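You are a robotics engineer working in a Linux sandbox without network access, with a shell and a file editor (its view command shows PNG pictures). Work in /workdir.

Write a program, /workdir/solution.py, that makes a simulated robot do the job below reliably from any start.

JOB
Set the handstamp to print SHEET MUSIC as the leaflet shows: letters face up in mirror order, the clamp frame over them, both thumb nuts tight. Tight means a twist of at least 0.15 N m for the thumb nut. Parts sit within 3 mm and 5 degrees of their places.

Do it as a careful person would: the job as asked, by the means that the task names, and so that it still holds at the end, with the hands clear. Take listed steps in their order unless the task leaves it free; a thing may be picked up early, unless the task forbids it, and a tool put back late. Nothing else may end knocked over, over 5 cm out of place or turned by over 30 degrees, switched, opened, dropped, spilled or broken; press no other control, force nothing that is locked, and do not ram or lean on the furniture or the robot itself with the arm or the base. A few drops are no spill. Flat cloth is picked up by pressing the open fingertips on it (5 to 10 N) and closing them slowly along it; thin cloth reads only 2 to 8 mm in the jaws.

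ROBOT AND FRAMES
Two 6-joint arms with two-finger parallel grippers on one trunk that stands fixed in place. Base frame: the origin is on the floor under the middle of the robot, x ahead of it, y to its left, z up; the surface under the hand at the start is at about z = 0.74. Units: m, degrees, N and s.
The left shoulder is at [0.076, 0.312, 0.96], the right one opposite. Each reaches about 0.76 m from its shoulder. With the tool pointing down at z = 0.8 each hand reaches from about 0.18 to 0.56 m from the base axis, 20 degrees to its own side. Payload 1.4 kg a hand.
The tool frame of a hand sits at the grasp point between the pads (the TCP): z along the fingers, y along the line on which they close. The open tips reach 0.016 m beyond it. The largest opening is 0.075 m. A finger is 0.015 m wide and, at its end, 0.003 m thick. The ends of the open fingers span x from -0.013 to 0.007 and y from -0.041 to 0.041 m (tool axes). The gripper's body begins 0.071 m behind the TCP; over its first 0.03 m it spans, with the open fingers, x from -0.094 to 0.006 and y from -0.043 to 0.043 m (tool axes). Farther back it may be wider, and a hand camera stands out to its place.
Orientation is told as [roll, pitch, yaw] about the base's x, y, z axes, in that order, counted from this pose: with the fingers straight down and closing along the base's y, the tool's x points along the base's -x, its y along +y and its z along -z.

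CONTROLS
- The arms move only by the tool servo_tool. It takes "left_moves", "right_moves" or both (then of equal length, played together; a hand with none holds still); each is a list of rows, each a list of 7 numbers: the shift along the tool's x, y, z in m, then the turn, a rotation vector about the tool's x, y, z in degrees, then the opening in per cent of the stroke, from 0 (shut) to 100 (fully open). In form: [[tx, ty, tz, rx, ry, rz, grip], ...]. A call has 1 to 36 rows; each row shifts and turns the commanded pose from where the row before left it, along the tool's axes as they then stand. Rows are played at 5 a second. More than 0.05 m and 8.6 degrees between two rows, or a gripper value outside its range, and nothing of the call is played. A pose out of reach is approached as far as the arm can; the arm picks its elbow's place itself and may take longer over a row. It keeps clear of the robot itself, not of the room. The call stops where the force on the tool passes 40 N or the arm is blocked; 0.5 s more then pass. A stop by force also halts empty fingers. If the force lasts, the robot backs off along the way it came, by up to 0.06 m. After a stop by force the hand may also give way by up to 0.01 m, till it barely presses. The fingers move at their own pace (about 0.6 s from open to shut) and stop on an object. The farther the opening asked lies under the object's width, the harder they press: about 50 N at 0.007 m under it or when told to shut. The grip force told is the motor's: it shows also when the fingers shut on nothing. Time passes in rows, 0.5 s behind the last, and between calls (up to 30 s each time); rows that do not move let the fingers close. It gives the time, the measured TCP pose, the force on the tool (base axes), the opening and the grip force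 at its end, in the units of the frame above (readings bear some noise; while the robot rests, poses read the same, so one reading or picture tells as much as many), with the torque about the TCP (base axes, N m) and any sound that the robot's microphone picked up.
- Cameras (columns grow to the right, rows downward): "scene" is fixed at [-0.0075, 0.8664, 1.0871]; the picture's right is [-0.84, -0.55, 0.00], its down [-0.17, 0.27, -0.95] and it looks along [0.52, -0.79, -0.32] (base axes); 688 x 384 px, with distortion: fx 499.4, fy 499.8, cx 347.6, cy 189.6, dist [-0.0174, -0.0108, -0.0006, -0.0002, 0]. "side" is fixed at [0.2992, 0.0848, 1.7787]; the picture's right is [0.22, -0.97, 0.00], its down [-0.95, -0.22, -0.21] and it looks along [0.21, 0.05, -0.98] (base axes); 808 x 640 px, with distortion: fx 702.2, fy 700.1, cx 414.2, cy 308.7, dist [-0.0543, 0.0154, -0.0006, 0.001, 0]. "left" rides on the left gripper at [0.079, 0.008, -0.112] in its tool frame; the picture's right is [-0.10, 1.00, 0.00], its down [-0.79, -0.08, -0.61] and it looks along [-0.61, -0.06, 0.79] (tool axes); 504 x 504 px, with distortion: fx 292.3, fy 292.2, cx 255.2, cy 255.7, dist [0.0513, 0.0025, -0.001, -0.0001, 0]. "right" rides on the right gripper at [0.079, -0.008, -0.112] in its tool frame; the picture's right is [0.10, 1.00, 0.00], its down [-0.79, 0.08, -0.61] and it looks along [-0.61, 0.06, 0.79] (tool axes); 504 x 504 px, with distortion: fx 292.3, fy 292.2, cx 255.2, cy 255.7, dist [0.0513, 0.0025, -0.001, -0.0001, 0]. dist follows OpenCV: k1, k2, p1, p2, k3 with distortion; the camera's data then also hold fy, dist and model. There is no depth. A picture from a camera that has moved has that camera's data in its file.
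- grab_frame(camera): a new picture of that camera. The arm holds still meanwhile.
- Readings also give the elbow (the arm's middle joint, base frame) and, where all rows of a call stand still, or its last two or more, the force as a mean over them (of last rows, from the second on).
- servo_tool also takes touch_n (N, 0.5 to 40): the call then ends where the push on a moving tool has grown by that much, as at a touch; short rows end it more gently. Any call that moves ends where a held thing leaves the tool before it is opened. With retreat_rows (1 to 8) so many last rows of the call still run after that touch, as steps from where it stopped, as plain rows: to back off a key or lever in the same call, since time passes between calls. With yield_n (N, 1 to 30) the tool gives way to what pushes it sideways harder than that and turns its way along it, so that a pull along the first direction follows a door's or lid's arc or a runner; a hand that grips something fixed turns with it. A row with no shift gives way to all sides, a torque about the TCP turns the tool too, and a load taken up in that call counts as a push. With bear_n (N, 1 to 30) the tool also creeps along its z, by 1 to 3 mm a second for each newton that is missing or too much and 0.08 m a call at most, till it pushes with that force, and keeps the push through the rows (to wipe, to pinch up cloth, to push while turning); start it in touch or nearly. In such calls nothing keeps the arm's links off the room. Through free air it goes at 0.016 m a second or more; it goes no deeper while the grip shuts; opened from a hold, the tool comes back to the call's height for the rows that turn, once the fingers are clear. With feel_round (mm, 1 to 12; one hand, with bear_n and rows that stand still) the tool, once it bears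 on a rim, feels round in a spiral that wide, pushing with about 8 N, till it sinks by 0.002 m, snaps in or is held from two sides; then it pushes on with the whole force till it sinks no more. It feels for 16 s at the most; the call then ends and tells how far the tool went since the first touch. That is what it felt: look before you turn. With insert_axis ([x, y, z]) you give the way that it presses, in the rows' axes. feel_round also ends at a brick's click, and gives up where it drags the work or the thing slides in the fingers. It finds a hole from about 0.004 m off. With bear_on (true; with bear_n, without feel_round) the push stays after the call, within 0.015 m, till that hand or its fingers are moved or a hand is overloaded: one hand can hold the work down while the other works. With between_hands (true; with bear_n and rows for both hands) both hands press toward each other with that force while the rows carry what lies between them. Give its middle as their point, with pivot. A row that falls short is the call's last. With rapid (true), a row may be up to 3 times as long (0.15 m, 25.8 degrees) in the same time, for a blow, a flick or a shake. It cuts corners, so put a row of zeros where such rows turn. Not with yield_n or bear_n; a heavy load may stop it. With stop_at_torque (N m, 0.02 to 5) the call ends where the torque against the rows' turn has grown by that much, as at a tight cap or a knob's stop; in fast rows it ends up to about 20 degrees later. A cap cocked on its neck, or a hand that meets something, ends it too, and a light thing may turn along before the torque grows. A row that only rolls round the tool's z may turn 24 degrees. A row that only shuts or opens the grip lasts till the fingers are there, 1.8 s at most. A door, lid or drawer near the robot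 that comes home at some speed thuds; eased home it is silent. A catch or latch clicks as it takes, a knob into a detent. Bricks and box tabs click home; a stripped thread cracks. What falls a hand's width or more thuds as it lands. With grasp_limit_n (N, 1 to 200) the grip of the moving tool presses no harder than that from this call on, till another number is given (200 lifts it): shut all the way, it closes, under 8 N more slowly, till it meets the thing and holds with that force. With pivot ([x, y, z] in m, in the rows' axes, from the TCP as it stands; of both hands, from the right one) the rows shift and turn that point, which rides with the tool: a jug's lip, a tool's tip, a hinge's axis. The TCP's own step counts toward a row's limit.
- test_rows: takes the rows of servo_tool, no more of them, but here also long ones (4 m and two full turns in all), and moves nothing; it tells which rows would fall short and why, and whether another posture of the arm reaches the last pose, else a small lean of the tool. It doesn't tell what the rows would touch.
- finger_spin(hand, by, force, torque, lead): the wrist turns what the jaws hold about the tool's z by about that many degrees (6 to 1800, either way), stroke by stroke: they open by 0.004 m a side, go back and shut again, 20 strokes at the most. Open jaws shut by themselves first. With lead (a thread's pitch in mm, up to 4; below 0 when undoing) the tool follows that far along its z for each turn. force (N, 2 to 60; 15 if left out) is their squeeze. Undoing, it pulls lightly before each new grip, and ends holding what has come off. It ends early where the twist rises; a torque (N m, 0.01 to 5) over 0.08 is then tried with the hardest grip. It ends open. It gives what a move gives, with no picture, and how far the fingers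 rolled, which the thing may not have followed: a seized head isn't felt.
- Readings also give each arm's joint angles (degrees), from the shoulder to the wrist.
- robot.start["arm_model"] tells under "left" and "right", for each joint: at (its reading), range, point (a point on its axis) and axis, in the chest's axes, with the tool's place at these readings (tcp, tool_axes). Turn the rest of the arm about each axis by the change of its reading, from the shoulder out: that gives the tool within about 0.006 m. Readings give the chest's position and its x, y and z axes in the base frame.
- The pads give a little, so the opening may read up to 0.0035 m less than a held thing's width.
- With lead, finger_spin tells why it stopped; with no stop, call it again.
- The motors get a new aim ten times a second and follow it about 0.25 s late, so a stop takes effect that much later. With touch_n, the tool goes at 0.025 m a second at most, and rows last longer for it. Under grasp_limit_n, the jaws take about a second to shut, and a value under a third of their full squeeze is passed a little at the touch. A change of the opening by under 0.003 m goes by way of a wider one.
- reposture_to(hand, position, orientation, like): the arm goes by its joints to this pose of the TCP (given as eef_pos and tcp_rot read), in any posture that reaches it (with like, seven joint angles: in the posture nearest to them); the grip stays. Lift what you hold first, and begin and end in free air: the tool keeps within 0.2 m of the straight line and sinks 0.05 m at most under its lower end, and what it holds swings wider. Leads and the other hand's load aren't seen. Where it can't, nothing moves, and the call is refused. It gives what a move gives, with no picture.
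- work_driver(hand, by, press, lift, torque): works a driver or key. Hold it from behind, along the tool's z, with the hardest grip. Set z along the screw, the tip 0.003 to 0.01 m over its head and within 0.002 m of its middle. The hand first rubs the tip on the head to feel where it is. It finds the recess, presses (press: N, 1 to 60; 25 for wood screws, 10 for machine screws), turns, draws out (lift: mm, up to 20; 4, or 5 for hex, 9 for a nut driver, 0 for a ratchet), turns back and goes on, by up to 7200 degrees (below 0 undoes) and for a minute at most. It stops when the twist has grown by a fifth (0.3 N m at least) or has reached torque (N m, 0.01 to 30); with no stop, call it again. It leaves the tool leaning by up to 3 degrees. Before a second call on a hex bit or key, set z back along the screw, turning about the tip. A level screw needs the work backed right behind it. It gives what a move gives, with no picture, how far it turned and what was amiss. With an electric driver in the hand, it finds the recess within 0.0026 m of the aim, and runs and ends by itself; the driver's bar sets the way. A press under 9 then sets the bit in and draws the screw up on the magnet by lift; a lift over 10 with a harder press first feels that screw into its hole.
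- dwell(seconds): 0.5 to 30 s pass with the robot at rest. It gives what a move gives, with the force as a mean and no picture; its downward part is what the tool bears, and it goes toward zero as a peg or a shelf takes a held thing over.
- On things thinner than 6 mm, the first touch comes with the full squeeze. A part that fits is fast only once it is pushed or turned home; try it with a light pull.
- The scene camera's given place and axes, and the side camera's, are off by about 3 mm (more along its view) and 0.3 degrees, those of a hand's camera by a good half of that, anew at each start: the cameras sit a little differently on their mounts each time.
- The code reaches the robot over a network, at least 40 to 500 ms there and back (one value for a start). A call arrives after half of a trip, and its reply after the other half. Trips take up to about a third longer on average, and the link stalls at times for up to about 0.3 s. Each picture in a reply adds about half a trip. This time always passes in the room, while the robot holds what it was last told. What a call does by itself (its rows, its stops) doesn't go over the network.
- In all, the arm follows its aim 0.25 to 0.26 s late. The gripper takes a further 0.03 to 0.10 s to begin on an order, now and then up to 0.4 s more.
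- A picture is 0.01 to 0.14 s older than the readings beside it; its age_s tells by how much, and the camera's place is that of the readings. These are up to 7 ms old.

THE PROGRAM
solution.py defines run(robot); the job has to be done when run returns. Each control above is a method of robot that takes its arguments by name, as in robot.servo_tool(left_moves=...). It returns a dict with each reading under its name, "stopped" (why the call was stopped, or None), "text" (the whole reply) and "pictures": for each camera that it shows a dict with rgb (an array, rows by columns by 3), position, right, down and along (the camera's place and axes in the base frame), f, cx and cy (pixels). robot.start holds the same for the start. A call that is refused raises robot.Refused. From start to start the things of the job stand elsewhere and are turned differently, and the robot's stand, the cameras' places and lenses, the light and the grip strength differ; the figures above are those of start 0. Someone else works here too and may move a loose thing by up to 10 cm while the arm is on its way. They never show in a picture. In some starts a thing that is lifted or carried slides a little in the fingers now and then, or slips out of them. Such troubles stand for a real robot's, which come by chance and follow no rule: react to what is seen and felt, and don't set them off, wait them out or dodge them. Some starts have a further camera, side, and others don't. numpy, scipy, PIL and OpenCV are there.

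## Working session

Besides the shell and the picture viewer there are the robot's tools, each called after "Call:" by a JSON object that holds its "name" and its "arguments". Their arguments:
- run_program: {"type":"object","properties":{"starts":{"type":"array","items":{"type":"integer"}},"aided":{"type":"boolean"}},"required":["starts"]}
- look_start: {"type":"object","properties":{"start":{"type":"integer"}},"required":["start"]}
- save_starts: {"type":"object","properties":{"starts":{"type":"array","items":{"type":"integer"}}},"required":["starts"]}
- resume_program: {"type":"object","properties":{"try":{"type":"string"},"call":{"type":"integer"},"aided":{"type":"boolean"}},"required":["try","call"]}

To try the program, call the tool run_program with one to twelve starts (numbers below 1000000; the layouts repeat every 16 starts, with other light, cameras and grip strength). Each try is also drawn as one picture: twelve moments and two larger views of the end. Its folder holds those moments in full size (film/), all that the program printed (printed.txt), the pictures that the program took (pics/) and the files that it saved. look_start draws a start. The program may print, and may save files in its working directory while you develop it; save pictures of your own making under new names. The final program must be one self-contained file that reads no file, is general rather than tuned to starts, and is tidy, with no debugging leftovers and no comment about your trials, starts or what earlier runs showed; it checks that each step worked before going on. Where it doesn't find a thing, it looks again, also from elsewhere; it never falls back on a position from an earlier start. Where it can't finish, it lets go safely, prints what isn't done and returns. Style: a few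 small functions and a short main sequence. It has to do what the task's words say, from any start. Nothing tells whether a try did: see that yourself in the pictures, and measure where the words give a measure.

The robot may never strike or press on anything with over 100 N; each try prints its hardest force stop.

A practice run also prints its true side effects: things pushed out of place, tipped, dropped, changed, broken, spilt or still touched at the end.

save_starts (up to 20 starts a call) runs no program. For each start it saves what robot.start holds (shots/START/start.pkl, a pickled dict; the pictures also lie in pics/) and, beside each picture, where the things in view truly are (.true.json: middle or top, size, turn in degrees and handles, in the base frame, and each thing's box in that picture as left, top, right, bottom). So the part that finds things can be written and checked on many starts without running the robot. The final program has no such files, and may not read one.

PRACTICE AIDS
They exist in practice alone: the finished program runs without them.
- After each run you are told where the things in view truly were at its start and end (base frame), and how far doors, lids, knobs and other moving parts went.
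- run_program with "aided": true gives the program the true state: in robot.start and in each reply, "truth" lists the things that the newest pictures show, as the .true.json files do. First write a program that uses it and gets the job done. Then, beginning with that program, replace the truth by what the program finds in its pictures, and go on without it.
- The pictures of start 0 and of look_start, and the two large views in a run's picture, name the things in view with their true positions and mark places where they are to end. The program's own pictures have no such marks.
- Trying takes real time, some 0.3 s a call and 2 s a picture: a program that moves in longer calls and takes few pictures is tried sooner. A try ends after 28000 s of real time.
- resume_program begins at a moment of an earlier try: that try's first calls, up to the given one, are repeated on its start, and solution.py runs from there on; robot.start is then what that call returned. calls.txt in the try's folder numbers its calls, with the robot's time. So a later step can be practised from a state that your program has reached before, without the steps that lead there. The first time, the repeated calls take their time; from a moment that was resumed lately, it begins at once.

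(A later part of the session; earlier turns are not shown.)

```bash
cd /workdir/w; cat src/50_bench.py
```

```text
# ------------------------------------------------------------------------------------------- bench

SAFE_Z = 64                             # the hand travels with its lowest point above this
DOWN = turned(Y, 180)                   # the tool pointing down, its camera towards the robot
RESTING = {BLOCK: [shifted(18 * Z), pose(90 * X, 9 * Z), pose(97.4 * Y, 9.7 * Z), pose(180 * X, 19 * Z)],
           NUT: [shifted(10 * Z)]}      # how a loose part can lie on level ground


@dataclass(eq=False)
class Part:
    shape: Shape
    pose: np.ndarray
    letter: str = None
    done: bool = False

    @property
    def at(self):
        return self.pose[:3, 3]


def ground(points):
    return np.where(BOARD.distance(points * (1, 1, 0)) <= 0, 0, TABLE_Z)


def hand_points(opening, step=4):
    """Points along the hand's edges, in the tool frame."""
    outline = np.vstack([np.linspace(a, b, int(length(a - b) / step / (1 if max(a[1], b[1]) > 0 else 2.2)) + 2)[:-1]
                         for a, b in zip(FINGER, np.roll(FINGER, -1, 0))])
    fingers = [(x, side * (opening / 2 + k * thick), z) for x, z, thick in outline for side in (1, -1) for k in (0, 1)]
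    return np.vstack([fingers, grid(np.linspace(-95, 6, 6 if step < 9 else 2), np.linspace(-43, 43, 5), (-66,)),
                      grid((-95, 6), (-50, 50), (-100,)), grid((-80, -8), (-35, 35), (-190,)),
                      [(x, y, z) for x, z in ((70, -118), (88, -104), (103, -119)) for y in (-22, 0, 22)]])


def lowest(arm, tools):
    """Height of the lowest point of the hand and of what it holds."""
    points = hand_points(arm.opening)
    if arm.load:
        points = np.vstack([points, carry(arm.in_hand, arm.load.shape.edge[::5])])
    return carry(tools, points)[..., 2].min(-1)


def inside_area(points):
    """How far points keep from what may stand around the work: the leaflet behind, things aside."""
    x, y, z = np.moveaxis(points, -1, 0)
    return np.minimum(222 + 0.4 * np.minimum(z, 250) - x, np.maximum(490 - np.abs(y), z - 135))


def travel(arm, joints):
    """Goes to joint readings on a way that keeps the hand high."""
    start = arm.joints
    floor = min(SAFE_Z, lowest(arm, arm.tool_at(np.array([start, joints]))).min()) - 4
    for rise in (0, 4, 8, 14, 22, 32):
        lift = np.array([0, -rise, 0.6 * rise, 0.4 * rise, 0, 0])
        way = [np.clip(q, *JOINT_RANGE.T) for q in (start + lift, joints + lift)] * (rise > 0) + [joints]
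        tools = arm.tool_at(np.vstack([np.linspace(a, b, 15) for a, b in zip([start] + way, way)]))
        if lowest(arm, tools).min() >= floor and inside_area(carry(tools, hand_points(75))).min() > -10:
            break
    if arm.follow(way):
        raise Trouble(f"the {arm.name} arm was stopped on its way")


def park(arm):
    if length(arm.joints - PARKED) > 15:
        travel(arm, PARKED)


PARKED = np.array([-40, 0, 95, 85, 90, -40])
VIEWPOINTS = combos(turned(Z, np.arange(0, 360, 15)), turned(Y, (-50, -40, -30, -20, -10, 0, 10, 20, 30)),
                    turned(X, (-30, -15, 0, 15, 30)), DOWN)


def viewpoints(arm, target, distance):
    """Joint readings from which the tool points at a target, and how far off upright each sight line is."""
    tools = combos(shifted(target), VIEWPOINTS, shifted(-distance * Z))
    joints, room = arm.solve(tools)
    tools, joints = tools[room > 6], joints[room > 6]
    points = carry(tools, hand_points(75)[::3])
    free = (points[..., 2].min(-1) > SAFE_Z) & (inside_area(points).min(-1) > 10)
    free &= np.abs(joints[:, 4] - 90) < 60
    return joints[free], angle_between((tools[free] @ arm.camera())[:, :3, 3] - target, Z)


class Bench:
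    """What is known of the parts, and the ways of looking that keep it up to date."""

    def __init__(self, robot):
        self.arms = [Arm(robot, "left"), Arm(robot, "right")]
        self.frame = Part(FRAME, shifted((102, 0, 17)))
        self.parts, self.lost_at = [], np.zeros(3)
        for arm in self.arms:
            arm.stand = shifted((-500, 0, -747)) @ arm.stand

    def things(self, but=None):
        """(shape, pose) of all that stands on the board or the table."""
        held = [arm.load for arm in self.arms] + [but]
        return [(MOUNT, np.eye(4)), (REST, np.eye(4))] + [(p.shape, p.pose) for p in [self.frame] + self.parts if p not in held]

    def loose(self, shape):
        return [part for part in self.parts if part.shape is shape and not part.done]

    def forget(self, part, near):
        self.parts, self.lost_at = [p for p in self.parts if p is not part], near * (1, 1, 0)

    def go(self, arm, joints):
        """Brings one arm to joint readings, with the other out of its way."""
        park(self.arms[arm is self.arms[0]])
        travel(arm, joints)

    def look(self, arm):
        """Takes a picture; where the mount or the board shows, the arm learns from it."""
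        view = View(arm, arm.robot.grab_frame(camera=arm.name)["pictures"][arm.name])
        if len(arm.camera_shifts) < 9 and arm.grip == 75:
            arm.camera_shifts.append(find_fingertips(view))
            view.pose = arm.tool @ arm.camera()
        if arm.load is self.frame:
            view.mount = find_type(view, [(FRAME, arm.tool @ arm.in_hand)])
        elif arm.sightings:
            self.register(view)
        return view

    def register(self, view):
        arm, doubt = view.arm, max(1, 5 - len(view.arm.sightings))
        around = self.things()[1:] + ([(arm.load.shape, arm.tool @ arm.in_hand)] if arm.load else [])
        fit = fit_mount(view, np.eye(4), doubt * np.array([0.5, 0.5, 0.5, 3, 3, 3]), around, CLAMP if self.frame.done else BOARD)
        if fit.support > 0.35:
            in_camera = inv(view.pose) @ fit.pose
            arm.learn(view.joints, in_camera, fit.information / 4)
            view.pose = arm.tool @ arm.camera()
            view.mount = view.pose @ in_camera

    def look_at(self, arm, target, distance, unlike=()):
        """Looks down on a target, from near where the arm is or else unlike some joint readings."""
        joints, slant = viewpoints(arm, np.array(target, float), distance)
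        if not len(joints):
            return None
        cost = slant + 0.08 * length(joints - arm.joints)
        if len(unlike):
            cost = np.maximum(slant, 35) - 0.5 * np.minimum(length(joints[:, None] - unlike).min(1), 90)
        self.go(arm, joints[cost.argmin()])
        return self.look(arm)

    def find_mount(self, arm):
        """Puts the bench frame where the arm's camera finds the mount."""
        targets = [np.array([x, y, 0.0]) for x in (0, -150, 120) for y in (0, 200 * arm.side, -200 * arm.side)]
        for _ in range(14):
            view = self.look_at(arm, targets.pop(0), 220) if targets else None
            spot = view and brown_spot(view)
            if spot is None:
                continue
            fit = fit_mount(view, shifted(spot * (1, 1, 0)), [3, 3, 20, 25, 25, 12])
            if fit.support > 0.4 and view.sees(view.project(MOUNT.edge, fit.pose)).mean() > 0.9:
                level = pose(twist(fit.pose)[:3] * Z, fit.pose[:3, 3] * (1, 1, 0))
                for other in self.arms:
                    other.stand = other.stand if other.sightings else inv(level) @ other.stand
                return arm.learn(view.joints, inv(view.pose) @ fit.pose, fit.information / 4)
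            targets.insert(0, spot + RANDOM.normal(0, 15, 3) * (1, 1, 0))
        raise Trouble("the mount was not found")

    def calibrate(self, arm):
        """Looks at the mount from many postures, so that the arm learns its faults."""
        self.find_mount(arm)
        for distance in (220, 200, 180, 150, 200, 120, 160, 100, 130):
            self.look_at(arm, (0, 30 * arm.side, MOUNT_Z), distance, [s[0] for s in arm.sightings])
        if len(arm.sightings) < 5:
            raise Trouble(f"the {arm.name} camera did not see the mount often enough")

    def unexplained(self, view, but=None):
        """The colour maps without what is known to stand there."""
        known = [view.outline(shape, place, 3) for shape, place in self.things(but)]
        return view.colours * ~np.any(known, 0)

    def notice(self, view):
        """Forgets loose parts that are gone from their places and adds those that newly show."""
        for part in [p for p in self.parts if not p.done and p is not view.arm.load]:
            others = self.things(part)
            if view.shows(carry(part.pose, part.shape.edge[::7]), others).mean() > 0.9:
                if (view.colours[[WOOD, TYPE, BRASS]].max(0) > 0.5)[view.outline(part.shape, part.pose)].mean() < 0.1:
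                    self.forget(part, part.at)
        colours = self.unexplained(view)
        for patch in patches(view, colours):
            for _ in range(4):
                part = fit_loose(view, patch, colours, self.things())
                if part is None or any(length(part.at - other.at) < 16 for other in self.parts):
                    break
                self.parts.append(part)
                identify(view, part)
                rest = ~view.outline(part.shape, part.pose, 3)
                colours, patch = colours * rest, patch & rest

    def refit(self, view, part):
        """Corrects a loose part's pose from a view and reads its letter; tells whether it showed."""
        around = self.things(part)
        fit = fit_resting(view, part.shape, part.pose, self.unexplained(view, part), around)
        shown = view.shows(carry(fit.pose, part.shape.edge), around).mean()
        area = view.match(part.shape, fit.pose, view.colours) / view.match(part.shape, fit.pose, np.ones_like(view.colours))
        if shown < 0.6 or fit.support < 0.35 or area < 0.25:
            return False
        part.pose = fit.pose
        identify(view, part)
        return True

    def examine(self, part):
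        """Looks closely at a block, from several sides if need be, to read it; forgets it if it is not there."""
        tried, found = [], False
        for distance in (80, 110, 150):
            for arm in sorted(self.arms, key=lambda a: length(a.stand[:3, 3] - part.at)):
                if view := self.look_at(arm, part.at, distance, tried):
                    tried.append(view.joints)
                    found |= self.refit(view, part)
                    self.notice(view)
                    break
            if part not in self.parts or found and (part.letter or not upright(part.pose)):
                return
        if not found:
            self.forget(part, part.at)

    def survey(self, centre=(0, 0, 0), radius=600, enough=lambda: False):
        """Looks over the table, from the centre outward, until all is seen or enough has been found."""
        unseen = grid(np.arange(-270, 211, 40), np.arange(-440, 441, 40), (10.0,))
        unseen = unseen[length(unseen - centre) < radius]
        for arm in sorted(self.arms, key=lambda a: length(a.tool[:3, 3] - centre)):
            while not enough() and (own := unseen[arm.side * (unseen[:, 1] - self.midline) >= 0]).size:
                first = own[length(own - centre).argmin()]
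                target = own[length((own - first) * (1.5, 1, 1)) < 200].mean(0)
                view = self.look_at(arm, target, 200) or self.look_at(arm, target, 280)
                seen = length(unseen - target) < 45
                if view:
                    self.notice(view)
                    seen |= plain_in(view, unseen)
                unseen = unseen[~seen]

    @property
    def midline(self):
        return np.mean([arm.stand[1, 3] for arm in self.arms])


def plain_in(view, points):
    """Whether parts at these points would show whole, near enough and from high enough."""
    rays = view.pose[:3, 3] - points
    around = points[:, None] + 25 * np.vstack([np.eye(3), -np.eye(3)])
    return view.sees(view.project(around)).all(-1) & (length(rays) < 430) & (angle_between(rays, Z) < 48)


def patches(view, colours):
    """Masks of the small warm-coloured patches that stand free in the picture."""
    warm = (colours[[WOOD, TYPE, BRASS, BROWN]].max(0) > 0.3).astype(np.uint8)
    count, labels, stats, middles = cv2.connectedComponentsWithStats(cv2.morphologyEx(warm, cv2.MORPH_CLOSE, np.ones((5, 5))))
    rim = cv2.erode(view.clear, np.ones((5, 5)), borderValue=0) == 0
    for k in np.nonzero(stats[1:, 4] > 40)[0] + 1:
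        point = view.point_at(middles[k], 8)
        distance, patch = length(point - view.pose[:3, 3]), labels == k
        small = stats[k, 2:4].max() * distance / view.lens["f"] < 150
        if small and rim[patch].sum() < np.sqrt(stats[k, 4]) and distance < 460 and point[0] < 235 and abs(point[1]) < 560:
            yield patch


def identify(view, part):
    if part.shape is BLOCK and angle_between(view.pose[:3, 3] - part.at, part.pose[:3, 2]) < 62:
        letter, place, sureness = read_letter(view, part.pose)
        if sureness > 0.12:
            part.letter, part.pose = letter, place


def fit_loose(view, patch, colours, around):
    """The part, lying in one of its ways, that best explains the thick of a patch."""
    depth = cv2.distanceTransform(patch.astype(np.uint8), cv2.DIST_L2, 5)
    pixel = np.unravel_index(depth.argmax(), depth.shape)[::-1]
    point, found = view.point_at(pixel, 8), []
    if depth.max() * length(point - view.pose[:3, 3]) < 3.5 * view.lens["f"]:
        return None
    core = depth > 0.4 * depth.max()
    brass = (colours[BRASS][core] > 0).mean()
    ways = [(shape, rest) for shape, rests in RESTING.items() for rest in rests if (brass > 0.15 if shape is NUT else brass < 0.6)]
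    for shape, rest in ways:
        spots = shifted(grid(*[np.arange(-16, 17, 4)] * 2, (0,)) + point * (1, 1, 0))
        spots[:, 2, 3] = ground(spots[:, :3, 3])
        places = combos(spots, turned(Z, np.arange(0, 360 if shape is BLOCK else 1, 20)), rest)
        best = places[view.match(shape, places, colours).argmax()]
        for start in nudged(best, np.outer(RIVAL_TURNS[upright(rest)] if shape is BLOCK else [0], np.eye(6)[2])):
            fit = fit_resting(view, shape, start, colours, around)
            found.append((view.match(shape, fit.pose, colours), fit.support, Part(shape, fit.pose)))
    most = max(max(area for area, _, _ in found), 1)
    area, support, part = max(found, key=lambda f: f[0] / most + f[1])
    whole = view.match(part.shape, part.pose, np.ones_like(colours))
    return part if area > 0.25 * whole and support > 0.3 else None


def fit_resting(view, shape, start, colours, around, doubt=5):
    """Fits a part that rests on the ground; a nut may lean on the board's edge."""
    leans = shape is NUT and abs(BOARD.solids[0].excess(start[:3, 3])[:2].max()) < 16
    tilt = 25 if leans else 0.7
    spread = spread_of([tilt, tilt, 0.1 if shape is NUT else 12, doubt, doubt, 2])
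    return refine(view, [shape], start, spread, seek(view, shape, start, spread, colours)[0], around, (3, 2, 1.5, 1.5))


def upright(place):
    return bool(place[2, 2] > 0.8)


RIVAL_TURNS = {True: [0, 90], False: [0, 180]}


def fit_mount(view, start, sizes, around=(), fellow=BOARD):
    """Fits the outer edges first, since one pocket is easily taken for the next."""
    spread, best = spread_of(sizes), None
    for attempt in range(4):
        guess = seek(view, SLAB, start, spread, rounds=10)[0] if attempt or sizes[3] > 3 else np.zeros(6)
        guess = refine(view, [SLAB, fellow], start, spread, guess, around, (10, 8, 6, 4, 3)).change
        fit = refine(view, [MOUNT, fellow], start, spread, guess, around, (3, 2, 1.5, 1.5))
        best = fit if best is None or fit.support > best.support else best
        if best.support > 0.6 or best.support == 0:
            break
    return best


def brown_spot(view):
    """The middle of the largest brown patch within the green board."""
    green = cv2.morphologyEx((view.colours[GREEN] > 0.5).astype(np.uint8), cv2.MORPH_OPEN, np.ones((9, 9)))
    if green.sum() < 2000:
        return None
    board = cv2.fillConvexPoly(np.zeros_like(green), cv2.convexHull(cv2.findNonZero(green)), 1)
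    brown = cv2.morphologyEx(board * (view.colours[BROWN] > 0), cv2.MORPH_OPEN, np.ones((5, 5)))
    count, _, stats, middles = cv2.connectedComponentsWithStats(brown)
    return view.point_at(middles[1 + stats[1:, 4].argmax()], MOUNT_Z) if count > 1 else None
```

```bash
cd /workdir/w; cat src/60_plan.py
```

```text
# ---------------------------------------------------------------------------------------- planning

TIP = np.array([0, 0, 16])
GAP = 18                                # the open fingers stand this much wider than the part
NEVER = 1e6


def about(point, turns):
    return combos(shifted(point), turns, shifted(-np.asarray(point)))


def clearance(tools, opening, things):
    """The least gap between the hand and the table, the board and the things, for each tool pose."""
    local = hand_points(opening, 4 if things else 99)
    points = carry(tools, local)
    gaps = np.minimum(points[..., 2] - TABLE_Z, inside_area(points) + 15)
    low = points[..., 2] < SAFE_Z
    points, low_gaps = points[low], gaps[low]
    for shape, place in [(BOARD, np.eye(4))] + things:
        shape, inside = SLAB if shape is MOUNT else shape, carry(place, shape.edge)
        near = np.all([(p > a - 12) & (p < b + 12) for p, a, b in zip(points.T, inside.min(0), inside.max(0))], 0)
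        low_gaps[near] = np.minimum(low_gaps[near], shape.distance(carry(inv(place), points[near])))
    gaps[low] = low_gaps
    return (gaps - 0.025 * length(local - TIP)).min(-1)


def raised(tools, way):
    """Tool poses drawn back in the steepest direction in which the fingers slide off a part."""
    across = tools[..., :3, 1]
    return shifted(way * unit(Z - across[..., 2:] * across)) @ tools


def effort(arm, tools, openings, things):
    """What it costs to bring the tool to each pose, with these openings: high if cramped, slanted or far."""
    shape, tools = tools.shape[:-2], tools.reshape(-1, 4, 4)
    cost, slant = np.full(len(tools), NEVER), angle_between(tools[:, :3, 2], -Z)
    index = np.nonzero((slant < 68) & (np.abs(tools[:, 2, 1]) < 0.7))[0]
    room = np.minimum(arm.solve(tools[index])[1], arm.solve(raised(tools[index], 50))[1] + 4)
    index, room, gap = index[room > 3], room[room > 3], NEVER
    for opening, around in [(max(openings), [])] + [(opening, things) for opening in openings if things]:
        gap = np.minimum(gap, clearance(tools[index], opening, around))
        index, room, gap = index[gap > 0.5], room[gap > 0.5], gap[gap > 0.5]
    cost[index] = (slant[index] / 30) ** 2 + 5 / np.minimum(gap, 8) + 12 / np.minimum(room, 25)
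    return cost.reshape(shape)


def pinches(at, turns, tilts, depths):
    """Tool poses whose fingertips reach some depths past a point of a part."""
    return combos(shifted(at), turned(Z, turns), turned(Y, tilts), DOWN, shifted(np.outer(depths, Z) - TIP))


class Grasps:
    """The ways to hold a kind of part: tool poses in the part's frame, each with a cost."""

    def __init__(self, shape, width, tools, cost):
        free = shape.distance(carry(tools, hand_points(width + 1))).min(-1) > 0
        self.width, self.tools, self.cost = width, tools[free], np.resize(cost, len(tools))[free]


GRASPS = {BLOCK: Grasps(BLOCK, 18, pinches((0, 0, 8), (0, 90, 180, 270), np.arange(-135, 136, 5), (10, 6, 3)), (0, 0.5, 2)),
          NUT: Grasps(NUT, 25.5, pinches((0, 0, 0), np.arange(0, 360, 15), np.arange(-55, 56, 5), (6, 4)), (0, 0.5)),
          FRAME: Grasps(FRAME, 28, np.vstack([pinches((0, y, 0), (90, 270), np.arange(-45, 46, 7.5), (5, 3.5, 2))
                                              for y in (78, -78)]), (0, 1, 3))}


def pick_options(bench, arm, part):
    """For each grasp, the cheapest tool pose to pick a part up with, and its cost; the closing line may slope a little."""
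    grasps, skews = GRASPS[part.shape], np.array([0, 8, -8, 16, -16, 24, -24])
    tools = (part.pose @ grasps.tools)[:, None]
    across, pinch = tools[..., :3, 1], shifted(carry(tools, [0.6 * TIP])[..., 0, :])
    tools = pinch @ pose(skews[:, None] * unit(np.cross(across, Z))) @ inv(pinch) @ tools
    cost = effort(arm, tools, [grasps.width + GAP], bench.things()) + (skews / 9) ** 2
    return tools[np.arange(len(tools)), cost.argmin(1)], cost.min(1) + grasps.cost


def long_reach(bench, arm, part, opening):
    """The tool pose, in any orientation, that best reaches a part, and its merit: below 0 the hand is cramped."""
    low, high = np.array([(-90, 20, -60, 0, 0), (90, 65, 60, 12 * (part.shape is BLOCK and upright(part.pose)), 5)])
    tries = RANDOM.uniform(low, high, (20000, 5))
    for _ in range(5):
        yaw, slant, roll, height, depth = tries.T
        tools = (shifted(part.at + np.outer(height, Z)) @ turned(Z, yaw) @ turned(Y, -slant) @ DOWN
                 @ turned(Z, roll) @ shifted(np.outer(depth, Z) - TIP))
        merit = 5 * np.minimum(np.minimum(arm.solve(tools)[1], arm.solve(raised(tools, 50))[1]) - 2, 0)
        keep = np.argsort(-merit)[:1500]
        merit = (merit + 0.3 * depth - 0.1 * height - 6 * tools[:, 2, 1] ** 2)[keep]
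        merit += np.minimum(clearance(tools[keep], opening, bench.things()), 6)
        best = keep[np.argsort(-merit)[:30]]
        tries = np.clip(tries[best].repeat(50, 0) + RANDOM.normal(0, (4, 1.5, 4, 1, 1), (1500, 5)), low, high)
    return merit.max(), arm, tools[best[0]]


def free_spots(bench, part):
    """Roomy spots on the ground, well apart, where a part can be set down for a while."""
    spots = grid(np.arange(-230, 131, 20), np.arange(-320, 321, 20), (0.0,))
    spots[:, 2] = ground(spots)
    room = np.min([np.min([s.distance(carry(inv(place), spots + 10 * Z)) for s in shape.solids], 0)
                   for shape, place in bench.things(part)], 0)
    edge = np.abs(BOARD.solids[0].excess(spots)[:, :2].max(-1))
    reach = np.sort([length((spots - arm.stand[:3, 3])[:, :2]) for arm in bench.arms], 0)
    merit = np.minimum(room, 75) - 0.1 * np.abs(reach[0] - 390) - 0.15 * np.maximum(reach[1] - 480, 0)
    merit[(edge < 22) | (room < 40)], chosen = -NEVER, []
    while len(chosen) < 6 and merit.max() > -NEVER:
        chosen.append(spots[merit.argmax()])
        merit[length(spots - chosen[-1]) < 90] = -NEVER
    return shifted(chosen)


def free_places(bench, part):
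    """Poses at the free spots: standing, and for a lying block also lying as it does."""
    rests = RESTING[part.shape][:1]
    if part.shape is BLOCK and not upright(part.pose):
        sides = combos(RESTING[BLOCK][1:3], turned(Z, (0, 180)))
        rests = rests + [sides[(sides[:, 2, :3] @ part.pose[2, :3]).argmax()]]
    return combos(free_spots(bench, part), turned(Z, np.arange(0, 360 if part.shape is BLOCK else 1, 30)), rests)


# A block that is let go on an edge of its foot, tipped like this, comes to stand.
TIPPED = np.vstack([about((x, y, -18), pose(16 * np.cross(Z, unit(np.array([x, y, 0])))))
                    for x, y in ((12, 0), (-12, 0), (0, 9), (0, -9))])


class Route:
    """The cheapest ways to bring a part to one of its goals, with stops on the table to grasp it anew.

    A goal is a list of poses that the part has to pass, the last of them its place.
    """
    STOP = 12

    def __init__(self, bench, part, goals):
        self.bench, self.part, self.goals, self.grasps, self.stops = bench, part, goals, GRASPS[part.shape], None
        self.onward = [self.placing(arm, goals, self.grasps.tools).min(0) for arm in bench.arms]

    def placing(self, arm, goals, grasps):
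        """The cost for each goal and grasp."""
        openings = [self.grasps.width + GAP] + [self.grasps.width - 1] * (goals.shape[1] > 1)
        return effort(arm, goals[:, None] @ grasps[:, None], openings, self.bench.things(self.part)).mean(-1)

    def allow_stops(self):
        if self.stops is not None or self.part.shape is FRAME:
            return
        places = free_places(self.bench, self.part)
        standing = np.nonzero((places[:, 2, 2] > 0.8) & (self.part.shape is BLOCK and not upright(self.part.pose)))[0]
        self.stops = np.vstack([places, combos(places[standing], TIPPED)])[:, None]
        comes_to = np.concatenate([np.arange(len(places)), standing.repeat(len(TIPPED))])
        holds = [self.placing(arm, self.stops, self.grasps.tools) for arm in self.bench.arms]
        for _ in range(3):
            leave = np.min([(h[:len(places)] + o + self.grasps.cost).min(1) for h, o in zip(holds, self.onward)], 0)
            self.from_stop = self.STOP + leave[comes_to] + 2 * (np.arange(len(comes_to)) >= len(places))
            self.onward = [np.minimum(o, (h + self.from_stop[:, None]).min(0)) for h, o in zip(holds, self.onward)]

    def first_pick(self):
        """The arm, the tool pose and the grasp to pick the part up with, if there are any."""
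        tools, costs = zip(*[pick_options(self.bench, arm, self.part) for arm in self.bench.arms])
        if np.add(costs, self.onward).min() > self.STOP + 6:
            self.allow_stops()
        total = np.add(costs, self.onward)
        which, grasp = np.unravel_index(total.argmin(), total.shape)
        self.cost = total.min()
        return total.min() < NEVER / 9 and (self.bench.arms[which], tools[which][grasp], self.grasps.tools[grasp])

    def next_place(self, arm):
        """For the part as it lies in the hand: where to put it, and whether that is a goal."""
        grasp = inv(arm.in_hand)[None]
        direct = self.placing(arm, self.goals, grasp)[:, 0]
        if direct.min() > 2 * self.STOP:
            self.allow_stops()
            if self.stops is not None:
                by_stop = self.placing(arm, self.stops, grasp)[:, 0] + np.minimum(self.from_stop, 999)
                if by_stop.min() < min(direct.min(), NEVER / 9):
                    return self.stops[by_stop.argmin(), -1], False
        if direct.min() > NEVER / 9:
            raise Trouble("no place to put it")
        return self.goals[direct.argmin(), -1], True


def plan_stroke(bench, nut):
    """The arm, and its tool poses 5 degrees apart, for a long and easy clockwise stroke at a nut."""
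    strokes, options = nut.pose @ turned(Z, np.arange(180, -181, -5)) @ pinches((0, 0, 0), [0], np.arange(-50, 51, 10), [3])[:, None], []
    for arm in bench.arms:
        cost = effort(arm, strokes, [GRASPS[NUT].width + GAP], bench.things(nut))
        for count in range(13, 34, 4):
            means = np.lib.stride_tricks.sliding_window_view(cost, count, 1).mean(-1)
            lean, first = np.unravel_index(means.argmin(), means.shape)
            options.append((means.min() + 120 / count, arm, strokes[lean, first:first + count]))
    return min(options, key=lambda option: option[0])[1:]


def cornered(place, lean, back, up):
    """A block's pose at its pocket: tipped onto the near right corner of its foot, drawn back from there, and raised."""
    corner = place[:3, 3] - (12, 9, 18)
    return shifted((back, back, up)) @ about(corner, pose(lean * np.array([5, -6, 0])))[0] @ place


def pocket_goals(letter, at):
    places = combos(shifted((*at, POCKET_Z + 18)), turned(Z, (0, 180) if letter in SYMMETRIC else (0,)))
    return np.array([[cornered(place, 1, 4.5, 8), cornered(place, 1, 0, 4), place] for place in places])
```

```bash
cd /workdir/w; cat src/70_handling.py src/80_job.py; cat dev.py
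```

```text
# ---------------------------------------------------------------------------------------- handling

def above(arm, tool):
    """The tool pose drawn out far enough to travel."""
    rise = raised(tool, 1)[2, 3] - tool[2, 3]
    return raised(tool, max(SAFE_Z - lowest(arm, tool), 35) / rise)


def approach(bench, arm, tool):
    bench.go(arm, arm.solve(above(arm, tool))[0])


def withdraw(arm):
    goal = above(arm, arm.tool)
    arm.move(goal, 12)
    arm.settle(goal, 4, 1)


def descend(arm, tool):
    """Comes down to a tool pose in two stages, of which the second makes good the lag of the first."""
    if arm.move(raised(tool, 15)) or arm.move(tool, 6):
        raise Trouble("the hand met something on its way down")
    arm.settle(tool, 2, 1)


def holding(arm):
    return 8 < arm.opening < 48


def check_hold(bench, arm, first=False):
    """Looks how the part lies in the fingers; gives its pose on the mount and the mount's pose as the arm reads it."""
    shape = arm.load.shape
    if not holding(arm):
        raise Trouble("it slipped out of the fingers")
    view, start, best = bench.look(arm), arm.tool @ arm.in_hand, None
    spread = spread_of([4, 10, 3, 4, 1, 4] if first else [1, 10, 1, 4, 0.5, 4], arm.tool[:3, :3])
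    for attempt in range(5):
        guess = seek(view, shape, start, spread)[0] if attempt > 1 else np.zeros(6)
        fit = refine(view, [shape], start, spread, guess, bench.things(), (8, 6) * (attempt == 1) + (4, 3, 2, 1.5))
        best = fit if best is None or fit.support > best.support else best
        if best.support > 0.75 or attempt > 1 and best.support > 0.6:
            break
    if best.support < 0.3 or abs(arm.opening - GRASPS[shape].width) > 4:
        raise Trouble("it does not lie well in the fingers")
    arm.in_hand = inv(arm.tool) @ best.pose
    return inv(view.mount) @ best.pose, view.mount


def take(bench, arm, part, tool, opening):
    """Closes the fingers on a part, after a last look at it, and lifts it."""
    planned = part.pose
    approach(bench, arm, tool)
    for _ in range(4):
        view, before = bench.look(arm), part.at
        if not bench.refit(view, part) and view.shows(carry(part.pose, part.shape.edge), bench.things(part)).mean() > 0.6:
            bench.forget(part, part.at)
            bench.notice(view)
            raise Trouble("it is no longer where it was")
        if length(part.at - before) < 5:
            break
    bench.notice(view)
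    change = twist(inv(planned) @ part.pose)
    if length(change[:3]) > 15 or length(change[3:]) > 12:
        raise Trouble("it lies otherwise than it did")
    arm.grip = opening
    descend(arm, part.pose @ inv(planned) @ tool)
    arm.open_to(0, grasp_limit_n=200)
    arm.load, arm.in_hand = part, inv(arm.tool) @ part.pose
    withdraw(arm)
    if not holding(arm):
        raise Trouble("the fingers did not get hold of it")


def release(arm):
    """Opens the fingers a little and draws them off."""
    arm.load = None
    arm.open_to(arm.opening + GAP)
    withdraw(arm)
    arm.open_to(75)


def set_down(bench, arm, place):
    """Sets the held part on the ground, lets go and looks how it has come to lie."""
    part, tool = arm.load, place @ inv(arm.in_hand)
    approach(bench, arm, tool)
    if not holding(arm):
        raise Trouble("it slipped out of the fingers")
    arm.move(raised(tool, 12))
    arm.push([(tool, -force * Z) for force in (0.5, 1.5, 1.5, 0.3)], arm.in_hand[:3, 3])
    release(arm)
    bench.forget(part, place[:3, 3])
    bench.notice(bench.look(arm))


def set_aside(bench, arm):
    """Sets the held part down at a free spot, the same way up as it was picked."""
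    part = arm.load
    foot = part.at * (1, 1, 0) + (carry(part.pose, part.shape.edge)[:, 2].min()) * Z
    places = combos(free_spots(bench, part), turned(Z, np.arange(0, 360, 15)), shifted(-foot) @ part.pose)
    cost = effort(arm, places @ inv(arm.in_hand), [arm.opening + GAP], bench.things())
    set_down(bench, arm, places[cost.argmin()])


def fetch(bench, part):
    """Brings a part nearer that lies too far off for a proper grasp."""
    opening = 44 if part.shape is NUT or upright(part.pose) else 58
    merit, arm, tool = max((long_reach(bench, arm, part, opening) for arm in bench.arms), key=lambda option: option[0])
    if merit < -8:
        raise Trouble("it is out of reach")
    take(bench, arm, part, tool, opening)
    set_aside(bench, arm)


def advance(bench, part, goals, finish):
    """Brings a part one stage on: nearer, to a better grasp, or to a goal, where finish puts it; tells if it is there."""
    route = Route(bench, part, goals)
    if not (first := route.first_pick()):
        return fetch(bench, part)
    arm, tool, grasp = first
    take(bench, arm, part, tool, GRASPS[part.shape].width + GAP)
    miss = carry(arm.in_hand @ grasp, [TIP])[0] - TIP
    arm.in_hand = shifted(miss * (1, 0, 1)) @ inv(grasp)        # the pads square the part up and centre it
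    check_hold(bench, arm, first=True)
    place, final = route.next_place(arm)
    (finish if final else set_down)(bench, arm, place)
    return final


def recover(bench):
    """Frees the hands after a step that failed."""
    for arm in bench.arms:
        if lowest(arm, arm.tool) < SAFE_Z - 15:
            withdraw(arm)
        if arm.load and holding(arm):
            set_aside(bench, arm)
        elif arm.load:
            bench.forget(arm.load, arm.tool[:3, 3])
        arm.load = None
        if arm.grip < 75:
            arm.open_to(75)


# The way of a block into its pocket: its lean, how far back and up it is, and its push along x, y and z.
SEATING = [(1, 4.5, 8, 0, 0, -1), (1, 4.5, 7.5, 0, 0, -1.5), (1, 4.5, 7.5, 0, 0, -1.5),
           (1, 1, 6, -2.5, 0, -1.5), (1, 1, 6, -2.5, 0, -1.5), (1, 0, 6, -0.5, -2.5, -1.5), (1, 0, 6, -0.5, -2.5, -1.5),
           (1, 0, 5, -2.5, -0.5, -2), (1, 0, 5, -2.5, -0.5, -2), (1, 0, 4, -0.5, -2.5, -2), (0.6, 0, 2, -1, -1, -3),
           (0, 0, 0, 0, 0, -5), (0, 0, 0, 0, 0, -5), (0, 0, 0, 0, 0, -0.7)]


def seat_block(bench, arm, place):
    """Dips a corner of the block's foot into the pocket, slides it into the pocket's corner and presses it home."""
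    block = arm.load
    for attempt in range(4):
        approach(bench, arm, cornered(place, 1, 4.5, 8) @ inv(arm.in_hand))
        mount = shifted(RANDOM.normal(0, 0.6 * attempt, 3) * (1, 1, 0)) @ check_hold(bench, arm)[1]
        arm.move(mount @ cornered(place, 1, 4.5, 20) @ inv(arm.in_hand), 10)
        corner = carry(arm.in_hand @ inv(place), [place[:3, 3] - (12, 9, 18)])[0]
        arm.push([(mount @ cornered(place, *stage[:3]) @ inv(arm.in_hand), stage[3:]) for stage in SEATING], corner, 8)
        error = check_hold(bench, arm)[0][:3, 3] - place[:3, 3]
        if length(error[:2]) < 4 and error[2] < 4.5:
            block.pose, block.done = place, True
            return release(arm)
        withdraw(arm)
    raise Trouble("it did not go into its pocket")


SHAKE = [(4, 0), (-4, 0), (0, 4), (0, -4), (7, 0), (-7, 0), (0, 7), (0, -7), (0, 0)]


def sink(arm, place, offsets):
    """Leads the held part through offsets from a place; tells how high above the place it ends."""
    arm.push([(shifted(offset) @ place @ inv(arm.in_hand), np.zeros(3)) for offset in offsets], TIP, 4)
    return (inv(place) @ arm.tool @ arm.in_hand)[2, 3]


def seat_frame(bench, arm, place):
    """Lowers the frame over the blocks and onto the studs, shaking it off any ledge, and lets it go."""
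    place = shifted((FRAME_Z - place[2, 3]) * Z) @ place
    for _ in range(6):
        approach(bench, arm, place @ inv(arm.in_hand))
        arm.move(shifted(34 * Z) @ place @ inv(arm.in_hand), 10)
        goal = check_hold(bench, arm)[1] @ place
        sink(arm, goal, [(0, 0, height) for height in (29, 22, 13)] + [(x, y, 12) for x, y in SHAKE])
        if sink(arm, goal, [(0, 0, 8)]) < 14:
            sink(arm, goal, [(0, 0, 1)])
            if carry(check_hold(bench, arm)[0], [(0, y, -3) for _, y in STUDS])[:, 2].max() < STUD_Z - 4:
                bench.frame.pose, bench.frame.done = place, True
                return release(arm)
        withdraw(arm)
    raise Trouble("it did not go over the blocks")


def start_nut(bench, arm, place):
    """Touches the nut to the stud, looks how far off it is and tries anew, until it slides onto the stud's tip."""
    nut = arm.load
    approach(bench, arm, place @ inv(arm.in_hand))
    arm.move(shifted(24 * Z) @ place @ inv(arm.in_hand), 10)
    for _ in range(12):
        seen, mount = check_hold(bench, arm)
        error = seen[:3, 3] - place[:3, 3]
        if length(error[:2]) < 2.5 and error[2] < 2.5:
            nut.pose, nut.done = place, True
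            return release(arm)
        if error[2] < 12:
            arm.move(shifted((12 - error[2]) * Z) @ arm.tool)
        arm.move(mount @ shifted(11 * Z) @ place @ inv(arm.in_hand), 10)
        sink(arm, mount @ place, [(0, 0, 8), (0, 0, 3), (0, 0, -3)])
    withdraw(arm)
    raise Trouble("it did not go onto its stud")


TWIST = 0.22            # N m beyond the arm's own friction; the job asks for 0.15
CLUTCH = 42             # with this grip, in N, the pads slip on a nut before its thread is strained


def turn_nut(arm, tools, **options):
    """Turns the gripped nut, pressing the mount down so that it stays; gives the twist that the arm reads."""
    stopped = arm.push([(tool, -5 * Z) for tool in tools], TIP, 20, **options)
    return np.inf if stopped else arm.read("moment")[2]


def pull_up(arm, tools, idle):
    """Turns a nut that resists on in small steps; tells whether the twist grew enough."""
    most = 0
    for tool in tools:
        most = max(most, np.nan_to_num(turn_nut(arm, [tool]), posinf=0) - idle)
        if most > 1.5 * TWIST:
            break
    return most > TWIST


def tighten(bench, nut):
    """Runs a nut down stroke by stroke until it is tight."""
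    nut.pose = shifted((*nut.at[:2], NUT_Z))
    arm, stroke = plan_stroke(bench, nut)
    approach(bench, arm, stroke[0])
    arm.grip, mounts, twists = GRASPS[NUT].width + GAP, [twist(bench.look(arm).mount)], [0.07]
    descend(arm, shifted(mounts[0][3:] * (1, 1, 0)) @ stroke[0])
    for _ in range(900 // len(stroke)):
        mounts.append(twist(bench.look(arm).mount))
        turn, shift = np.split(np.median(mounts[-3:], 0), 2)
        tools = pose(turn * Z, (shift - np.clip(shift, -1, 1)) * (1, 1, 0)) @ stroke
        arm.follow(arm.solve(tools[:1])[0])
        arm.open_to(0, grasp_limit_n=CLUTCH)
        if arm.opening < 18:
            release(arm)
            bench.forget(nut, nut.at)
            raise Trouble("it has come off its stud")
        idle = min(np.median(twists), 0.15)
        if twists[-1] < idle + TWIST / 2:
            twists.append(turn_nut(arm, tools[4::4], stop_at_torque=0.2))
        elif pull_up(arm, tools[1:11], idle):
            release(arm)
            return True
        else:
            twists.append(idle)
        arm.open_to(GRASPS[NUT].width + GAP)
        reached = length(tools[:, :3, 1] - arm.tool[:3, 1]).argmin()
        arm.follow(arm.solve(tools[:reached + 1:4][::-1])[0])
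    release(arm)
    raise Trouble("it does not get tight")
# --------------------------------------------------------------------------------------------- job

def persist(bench, what, step, *details):
    """Repeats a step until it tells that it is done."""
    for _ in range(12):
        try:
            if step(bench, *details):
                return
        except Trouble as trouble:
            print(f"{what}: {trouble}")
            recover(bench)
    raise Trouble(f"{what} could not be put in place")


def search(bench, found):
    """Looks for a missing part, first where it was lost, then all over with a fresh mind."""
    bench.survey(bench.lost_at, enough=found)
    if not found():
        bench.parts = [part for part in bench.parts if part.done]
        bench.survey()


def set_letter(bench, letter, at):
    """One stage towards a letter in its pocket: finding it, standing it up to be read, or carrying it."""
    def candidates():
        blocks = [block for block in bench.loose(BLOCK) if block.letter in (letter, None)]
        return sorted(blocks, key=lambda block: (block.letter == letter, upright(block.pose)))

    if not candidates():
        return search(bench, candidates)
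    block = candidates()[-1]
    if block.letter:
        return advance(bench, block, pocket_goals(letter, at), seat_block)
    if upright(block.pose):
        return bench.examine(block)
    places = free_places(bench, block)
    advance(bench, block, combos(places[places[:, 2, 2] > 0.8], np.vstack([[np.eye(4)], TIPPED]))[:, None], set_down)




def put_frame(bench):
    frame = bench.frame
    for arm in sorted(bench.arms, key=lambda a: length(a.stand[:3, 3] - frame.at)):
        view = bench.look_at(arm, frame.at - 40 * X, 220)
        if view and bench.refit(view, frame):
            goals = np.array([shifted(np.outer((56, 40), Z)) @ turned(Z, turn) for turn in (0, 180)])
            return advance(bench, frame, goals, seat_frame)
    raise Trouble("it is not where it was")


def fasten(bench, at):
    """One stage towards a tight nut on a stud: finding it, carrying it, or turning it."""
    stud = np.array([*at, NUT_Z])
    for part in bench.parts:
        if part.done and length(part.at - stud) < 10:
            return tighten(bench, part)
    if not bench.loose(NUT):
        return search(bench, lambda: bench.loose(NUT))
    nut = min(bench.loose(NUT), key=lambda part: length(part.at - stud))
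    advance(bench, nut, shifted(stud + np.outer((20, 6), Z))[None], start_nut)


def run(robot):
    bench = Bench(robot)
    steps = [(f"the letter {letter}", set_letter, letter, at) for letter, at in POCKETS]
    steps += [("the clamp frame", put_frame)] + [("a thumb nut", fasten, at) for at in STUDS]
    try:
        for arm in bench.arms:
            bench.calibrate(arm)
        bench.survey()
        while steps:
            persist(bench, *steps[0])
            steps.pop(0)
    except Trouble as trouble:
        print(f"Stopped: {trouble}. Not done: {', '.join(step[0] for step in steps)}.")
    for arm in bench.arms:
        park(arm)
"""dev harness: logs every View, draws overlays"""
import pickle,time,sys,os,copy,json,glob
import lib
from lib import *
np.set_printoptions(precision=2,suppress=True,linewidth=170)
LOG=[]; CALLS=[0]
class Rob:
    def __init__(s,robot): s._r=robot; s.start=robot.start; s.Refused=robot.Refused
    def __getattr__(s,n):
        if n.startswith('_'): raise AttributeError(n)
        f=getattr(s._r,n)
        def g(**k):
            CALLS[0]+=1; r=f(**k)
            for key in r:
                if ('sound' in key or 'heard' in key) and r[key]: print(now(),'SOUND',r[key],flush=True)
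            if r.get('stopped') and 'torque grew' not in r['stopped']: print(now(),'STOP',r['stopped'][:110],flush=True)
            return r
        return g
    def __getstate__(s): return {}
_init=View.__init__
def slim(r): return {k:v for k,v in r.items() if k not in('pictures','arm_model','text')}
def logged(s,arm,picture):
    _init(s,arm,picture); s.no=len(LOG)
    os.makedirs('views',exist_ok=True); LOG.append(0)
    pickle.dump(dict(call=BASE[0]+CALLS[0],name=arm.name,reading=slim(arm.reading),picture=picture,stand=arm.stand.copy(),faults=arm.faults.copy(),shifts=list(arm.camera_shifts),
        load=arm.load and (kind(arm.load.shape),arm.in_hand.copy()),bench=BENCH[0]),open(f'views/{s.no}.pkl','wb'))
BENCH=[None]
class Views:
    def __init__(s,run): s.d=glob.glob(f'/workdir/runs/{run}')[0]; s.old=pickle.load(open(s.d+'/views.pkl','rb')) if os.path.exists(s.d+'/views.pkl') else None
    def __len__(s): return len(s.old or os.listdir(s.d+'/views'))
    def __getitem__(s,k): return s.old[k] if s.old else pickle.load(open(f'{s.d}/views/{k%len(s)}.pkl','rb'))
def kind(s): return [n for n in 'BOARD MOUNT REST FRAME BLOCK NUT CLAMP'.split() if getattr(lib,n) is s][0]
def record(): View.__init__=logged
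def dump(): pass
class Fake:
    start={'chest position':[0,0,.96],**{n+k:v for n in ('left','right') for k,v in (('_eef_pos',[.3,0,1.]),('_tcp_rot',[0,0,0.]))}}
def mkview(e,arm=None):
    if arm is None:
        arm=Arm(Fake,e['name']); arm.stand=e['stand']; arm.faults=e['faults']; arm.camera_shifts=e.get('shifts',[])
    arm.reading=e['reading']
    return View(arm,e['picture'])
def overlay(view,items,sc=2,col=(0,255,255)):
    im=cv2.resize(np.clip(view.rgb[:,:,::-1]*1.2,0,255).astype(np.uint8),None,fx=sc,fy=sc,interpolation=cv2.INTER_CUBIC)
    for shape,P in items:
        e=shape.edge; e=e[~shape.hides(e,(inv(P)@view.pose)[:3,3])]; u=view.project(e,P); u=u[view.sees(u)]
        for a in (u+.5)*sc-.5: im[max(0,int(round(a[1]))),max(0,int(round(a[0])))]=col
    c,_=cv2.findContours(cv2.resize(view.clear,None,fx=sc,fy=sc),cv2.RETR_LIST,cv2.CHAIN_APPROX_SIMPLE); cv2.drawContours(im,c,-1,(255,0,255),1)
    return im
def sheet(ims,nc,out='/workdir/w/a.png'):
    ims=list(ims)
    while len(ims)%nc: ims.append(ims[0]*0)
    cv2.imwrite(out,np.vstack([np.hstack(ims[i:i+nc]) for i in range(0,len(ims),nc)]))
def label(im,t,y=16): cv2.putText(im,str(t),(4,y),0,.5,(0,0,0),3); cv2.putText(im,str(t),(4,y),0,.5,(0,255,255),1); return im
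def truth(n):
    th={}
    for f in glob.glob(f'/workdir/shots/{n%16}/pics/*.true.json'):
        for t in json.load(open(f))['things']:
            if 'centre' in t: th[(t['name'],tuple(t['centre']))]=t
    m=[t for t in th.values() if t['name']=='stamp mount'][0]; o=np.array([*m['centre'][:2],.747])
    return [dict(t,at=1000*(np.array(t['centre'])-o)) for t in th.values()]
def zoom(view,items,at,mm=32,size=330):
    u=view.project(np.array([at],float))[0]; S=size/2/(mm*292/length(at-view.pose[:3,3]))
    im=cv2.warpAffine(np.clip(view.rgb[:,:,::-1]*1.15,0,255).astype(np.uint8),np.array([[S,0,size/2-S*u[0]],[0,S,size/2-S*u[1]]]),(size,size),flags=cv2.INTER_CUBIC)
    for shape,P in items:
        e=carry(P,shape.edge); e=e[view.shows(e,items)]
        for a in (view.project(e)-u)*S+size/2:
            if abs(a).max()<2000: cv2.circle(im,tuple(a.round().astype(int).tolist()),1,(255,0,0),-1)
    return im
def _shape(n): return getattr(lib,n)
Shape.__reduce__=lambda s:(_shape,(kind(s),))
BASE=[0]
def save(bench,name):
    for a in bench.arms: a.reading=slim(a.reading)
    pickle.dump((bench,BASE[0]+CALLS[0]),open(name+'.pkl','wb')); print('==',name,'call',BASE[0]+CALLS[0],'t',max(a.reading['t'] for a in bench.arms),'cpu',round(time.process_time()),flush=True)
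def load(robot,f):
    bench,BASE[0]=pickle.load(open(glob.glob('/workdir/runs/'+f+'.pkl')[0],'rb'))
    for a in bench.arms: a.robot=robot; a.reading=slim(robot.start); a.aim=getattr(a,'aim',None); a.told=getattr(a,'told',a.joints)
    BENCH[0]=bench
    return bench
def show(bench,n):
    T=truth(n)
    for q in bench.parts:
        t=min(T,key=lambda t:length(t['at']-q.at))
        print(' ',kind(q.shape),q.letter,t['name'][:9],(q.at-t['at']).round(1),'tilt %.0f/%d'%(angle_between(q.pose[:3,2],Z),t['tilt']))
def F(arm): return f"F{arm.read('ft_force')} M{arm.read('moment')} op {arm.opening:.1f} t {arm.reading['t']} {arm.reading['stopped']}"
def prepare(robot,n):
    b=Bench(robot); t0=time.time()
    for a in b.arms:
        b.calibrate(a); print(a.name,len(a.sightings),a.faults[:6],a.stand[:3,3]+a.faults[15:],a.reading['t'],len(LOG),round(time.time()-t0))
    b.survey(); print('survey',len(LOG),round(time.time()-t0))
    for p in list(b.parts):
        if p.shape is BLOCK and upright(p.pose) and not p.letter and p in b.parts: b.examine(p)
    print('examined',len(LOG),round(time.time()-t0)); show(b,n)
    save(b,'surveyed'); return b
def err(b,arm,goal,tag=''):
    v=check_hold(b,arm); e=twist(inv(v.bench.pose@goal)@v.held.pose)
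    print(tag,'err',e,'hand',twist(inv(arm.in_hand))[3:],'sup %.2f %.2f'%(v.held.support,v.bench.support),F(arm)); return v

T0=time.time()
def desc(tool): return f"sl{angle_between(tool[:3,2],-Z):.0f}{'c' if tool[2,0]<0 else 'b'} sk{np.degrees(np.arcsin(tool[2,1])):.0f}"
def now(): return f"c{BASE[0]+CALLS[0]} v{len(LOG)} {time.time()-T0:.0f}s"
def trace():
    def wrap(name,fmt):
        f=getattr(lib,name)
        def g(*a,**k):
            print(now(),name,fmt(*a),flush=True); return f(*a,**k)
        setattr(lib,name,g)
    P=lambda p:f"{kind(p.shape)} {p.letter} {p.at.round()} up{p.pose[2,2]:.2f}"
    wrap('take',lambda b,arm,p,tool,o:f"{arm.name} {P(p)} {desc(tool)}")
    wrap('set_down',lambda b,arm,place:f"{place[:3,3].round()} up{place[2,2]:.2f} {desc(place@inv(arm.in_hand))}")
    wrap('seat_block',lambda b,arm,place:f"{place[:3,3].round()} {desc(place@inv(arm.in_hand))}")
    wrap('fetch',lambda b,p:P(p)); wrap('search',lambda b,f:b.lost_at.round())

def logging(name,fmt):
    f=getattr(lib,name)
    def g(*a,**k):
        r=f(*a,**k); t=fmt(r,*a)
        if t: print(now(),t,flush=True)
        return r
    setattr(lib,name,g)
def full(robot,resume=None,upto=99):
    """the whole job with logs in log.txt; only the program's own prints and a summary go to the reply"""
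    import builtins,traceback
    robot=Rob(robot); record(); trace(); out=sys.stdout; sys.stdout=open('log.txt','w')
    def tell(*a): print(now(),*a,flush=True); print(now(),*a,file=out)
    lib.print=tell
    logging('turn_nut',lambda r,arm,tools:f"turn {len(tools)} {r:.2f} op {arm.opening:.1f} {arm.tool[:3,3].round(1)}")
    logging('check_hold',lambda r,b,arm:f"  held {twist(r[0]).round(1)} mount {twist(r[1])[2:].round(1)} op {arm.opening:.1f}")
    n=[0]; init=Bench.__init__; persist=lib.persist; cal=Bench.calibrate; sur=Bench.survey
    def init2(s,robot):
        if resume: s.__dict__.update(load(robot,resume).__dict__)
        else: init(s,robot)
        BENCH[0]=s
    Bench.__init__=init2
    first=int(resume.split('step')[1]) if resume else 0
    if resume: Bench.calibrate=lambda s,a:None; Bench.survey=lambda s:setattr(Bench,'survey',sur)
    def persist2(b,what,*a):
        n[0]+=1
        if n[0]-1<first or n[0]-1>=upto: return
        save(b,f'step{n[0]-1}'); print(what,'|',' '.join(f"{p.letter or kind(p.shape)[0].lower()}{p.at[:2].round().astype(int)}" for p in b.parts if not p.done))
        return persist(b,what,*a)
    lib.persist=persist2
    try: lib.run(robot); save(BENCH[0],'end')
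    except Exception: tell(traceback.format_exc()[-700:])
    sys.stdout.flush(); sys.stdout=out
```

```bash
cd /workdir/runs; for s in 3 5 6; do grep "^==" 033_start$s/log.txt | tail -14 | awk '{printf "%s c%s t%d cpu%s | ", $2,$4,$6,$8}'; tail -1 033_start$s/log.txt; grep -o "v[0-9]* [0-9]*s" 033_start$s/log.txt | tail -1; done; grep -l test_rows */calls.txt | head; head -30 033_start3/calls.txt | cut -c1-150; nproc; cat ../w/t48.py
```

```text
step0 c70 t163 cpu18 | step1 c105 t229 cpu23 | step2 c121 t260 cpu24 | step3 c151 t319 cpu29 | step4 c184 t395 cpu35 | step5 c201 t426 cpu37 | step6 c217 t455 cpu38 | step7 c250 t522 cpu44 | step8 c281 t593 cpu50 | step9 c299 t629 cpu53 | step10 c328 t687 cpu58 | step11 c356 t748 cpu61 | step12 c470 t1049 cpu81 | end c593 t1373 cpu101 | == end call 593 t 1373.7 cpu 101
v141 1988s
step0 c79 t168 cpu26 | step1 c98 t202 cpu30 | step2 c125 t251 cpu32 | step3 c174 t343 cpu40 | step4 c206 t395 cpu48 | step5 c222 t422 cpu49 | step6 c240 t455 cpu50 | step7 c302 t567 cpu65 | step8 c521 t987 cpu124 | step9 c539 t1022 cpu126 | step10 c576 t1105 cpu135 | step11 c600 t1155 cpu139 | step12 c732 t1482 cpu161 | end c864 t1797 cpu184 | == end call 864 t 1797.7 cpu 184
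v213 2804s
step0 c71 t150 cpu18 | step1 c109 t212 cpu22 | step2 c156 t284 cpu29 | step3 c190 t341 cpu33 | step4 c239 t425 cpu40 | step5 c298 t551 cpu64 | step6 c323 t595 cpu67 | step7 c357 t662 cpu72 | step8 c439 t856 cpu119 | step9 c471 t918 cpu126 | step10 c489 t953 cpu129 | step11 c515 t1003 cpu133 | step12 c631 t1278 cpu153 | end c804 t1662 cpu190 | == end call 804 t 1662.7 cpu 190
v180 2379s
004_start0/calls.txt
036_start7/calls.txt
1 3.1 s servo_tool
2 6.5 s servo_tool
3 6.7 s grab_frame
4 10.8 s servo_tool
5 11.1 s grab_frame
6 14.9 s servo_tool
7 15.2 s grab_frame
8 23.5 s servo_tool
9 24.5 s servo_tool
10 24.8 s grab_frame
11 27.9 s servo_tool
12 28.2 s grab_frame
13 31.2 s servo_tool
14 31.5 s grab_frame
15 34.3 s servo_tool
16 34.5 s grab_frame
17 36.8 s servo_tool
18 37.1 s grab_frame
19 40.9 s servo_tool
20 41.1 s grab_frame
21 43.6 s servo_tool
22 43.9 s grab_frame
23 47.5 s servo_tool
24 53.4 s servo_tool
25 53.7 s grab_frame
26 58.4 s servo_tool
27 58.7 s grab_frame
28 63.0 s servo_tool
29 63.2 s grab_frame
30 71.0 s servo_tool
2
"""seating attempts: in-hand pose before/after"""
import re,sys,glob
for d in sorted(glob.glob(f'/workdir/runs/{sys.argv[1]}'),key=lambda s:int(s.split('start')[1])):
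    L=[l.rstrip() for l in open(d+'/log.txt')]; out=[]
    for i,l in enumerate(L):
        if ' seat_block ' in l:
            p=[float(x) for x in re.search(r'\[(.*?)\]',l).group(1).split()]; H=[]
            for x in L[i+1:]:
                if 'held' not in x: break
                H.append([[float(v) for v in g.split()] for g in re.findall(r'\[(.*?)\]',x)])
            arm=[x for x in L[:i] if ' take ' in x][-1].split(' take ')[1][0]
            s=f"{l.split()[1]} {arm} {p[0]:.0f},{p[1]:.0f} {l.split(']')[1].split()[0]}"
            if len(H)>2: print(d.split('start')[1],s,' | '.join(f"m{a[1][1]:.0f},{a[1][2]:.0f},{a[1][3]:.0f}> {b[0][3]-p[0]:.1f} {b[0][4]-p[1]:.1f} {b[0][5]-p[2]:.1f}" for a,b in zip(H[::2],H[1::2])))
            else: out.append(f"{H[1][0][5]-p[2]:.0f}" if len(H)>1 else '-')
    print(d.split('start')[1],'first time:',' '.join(out))
```

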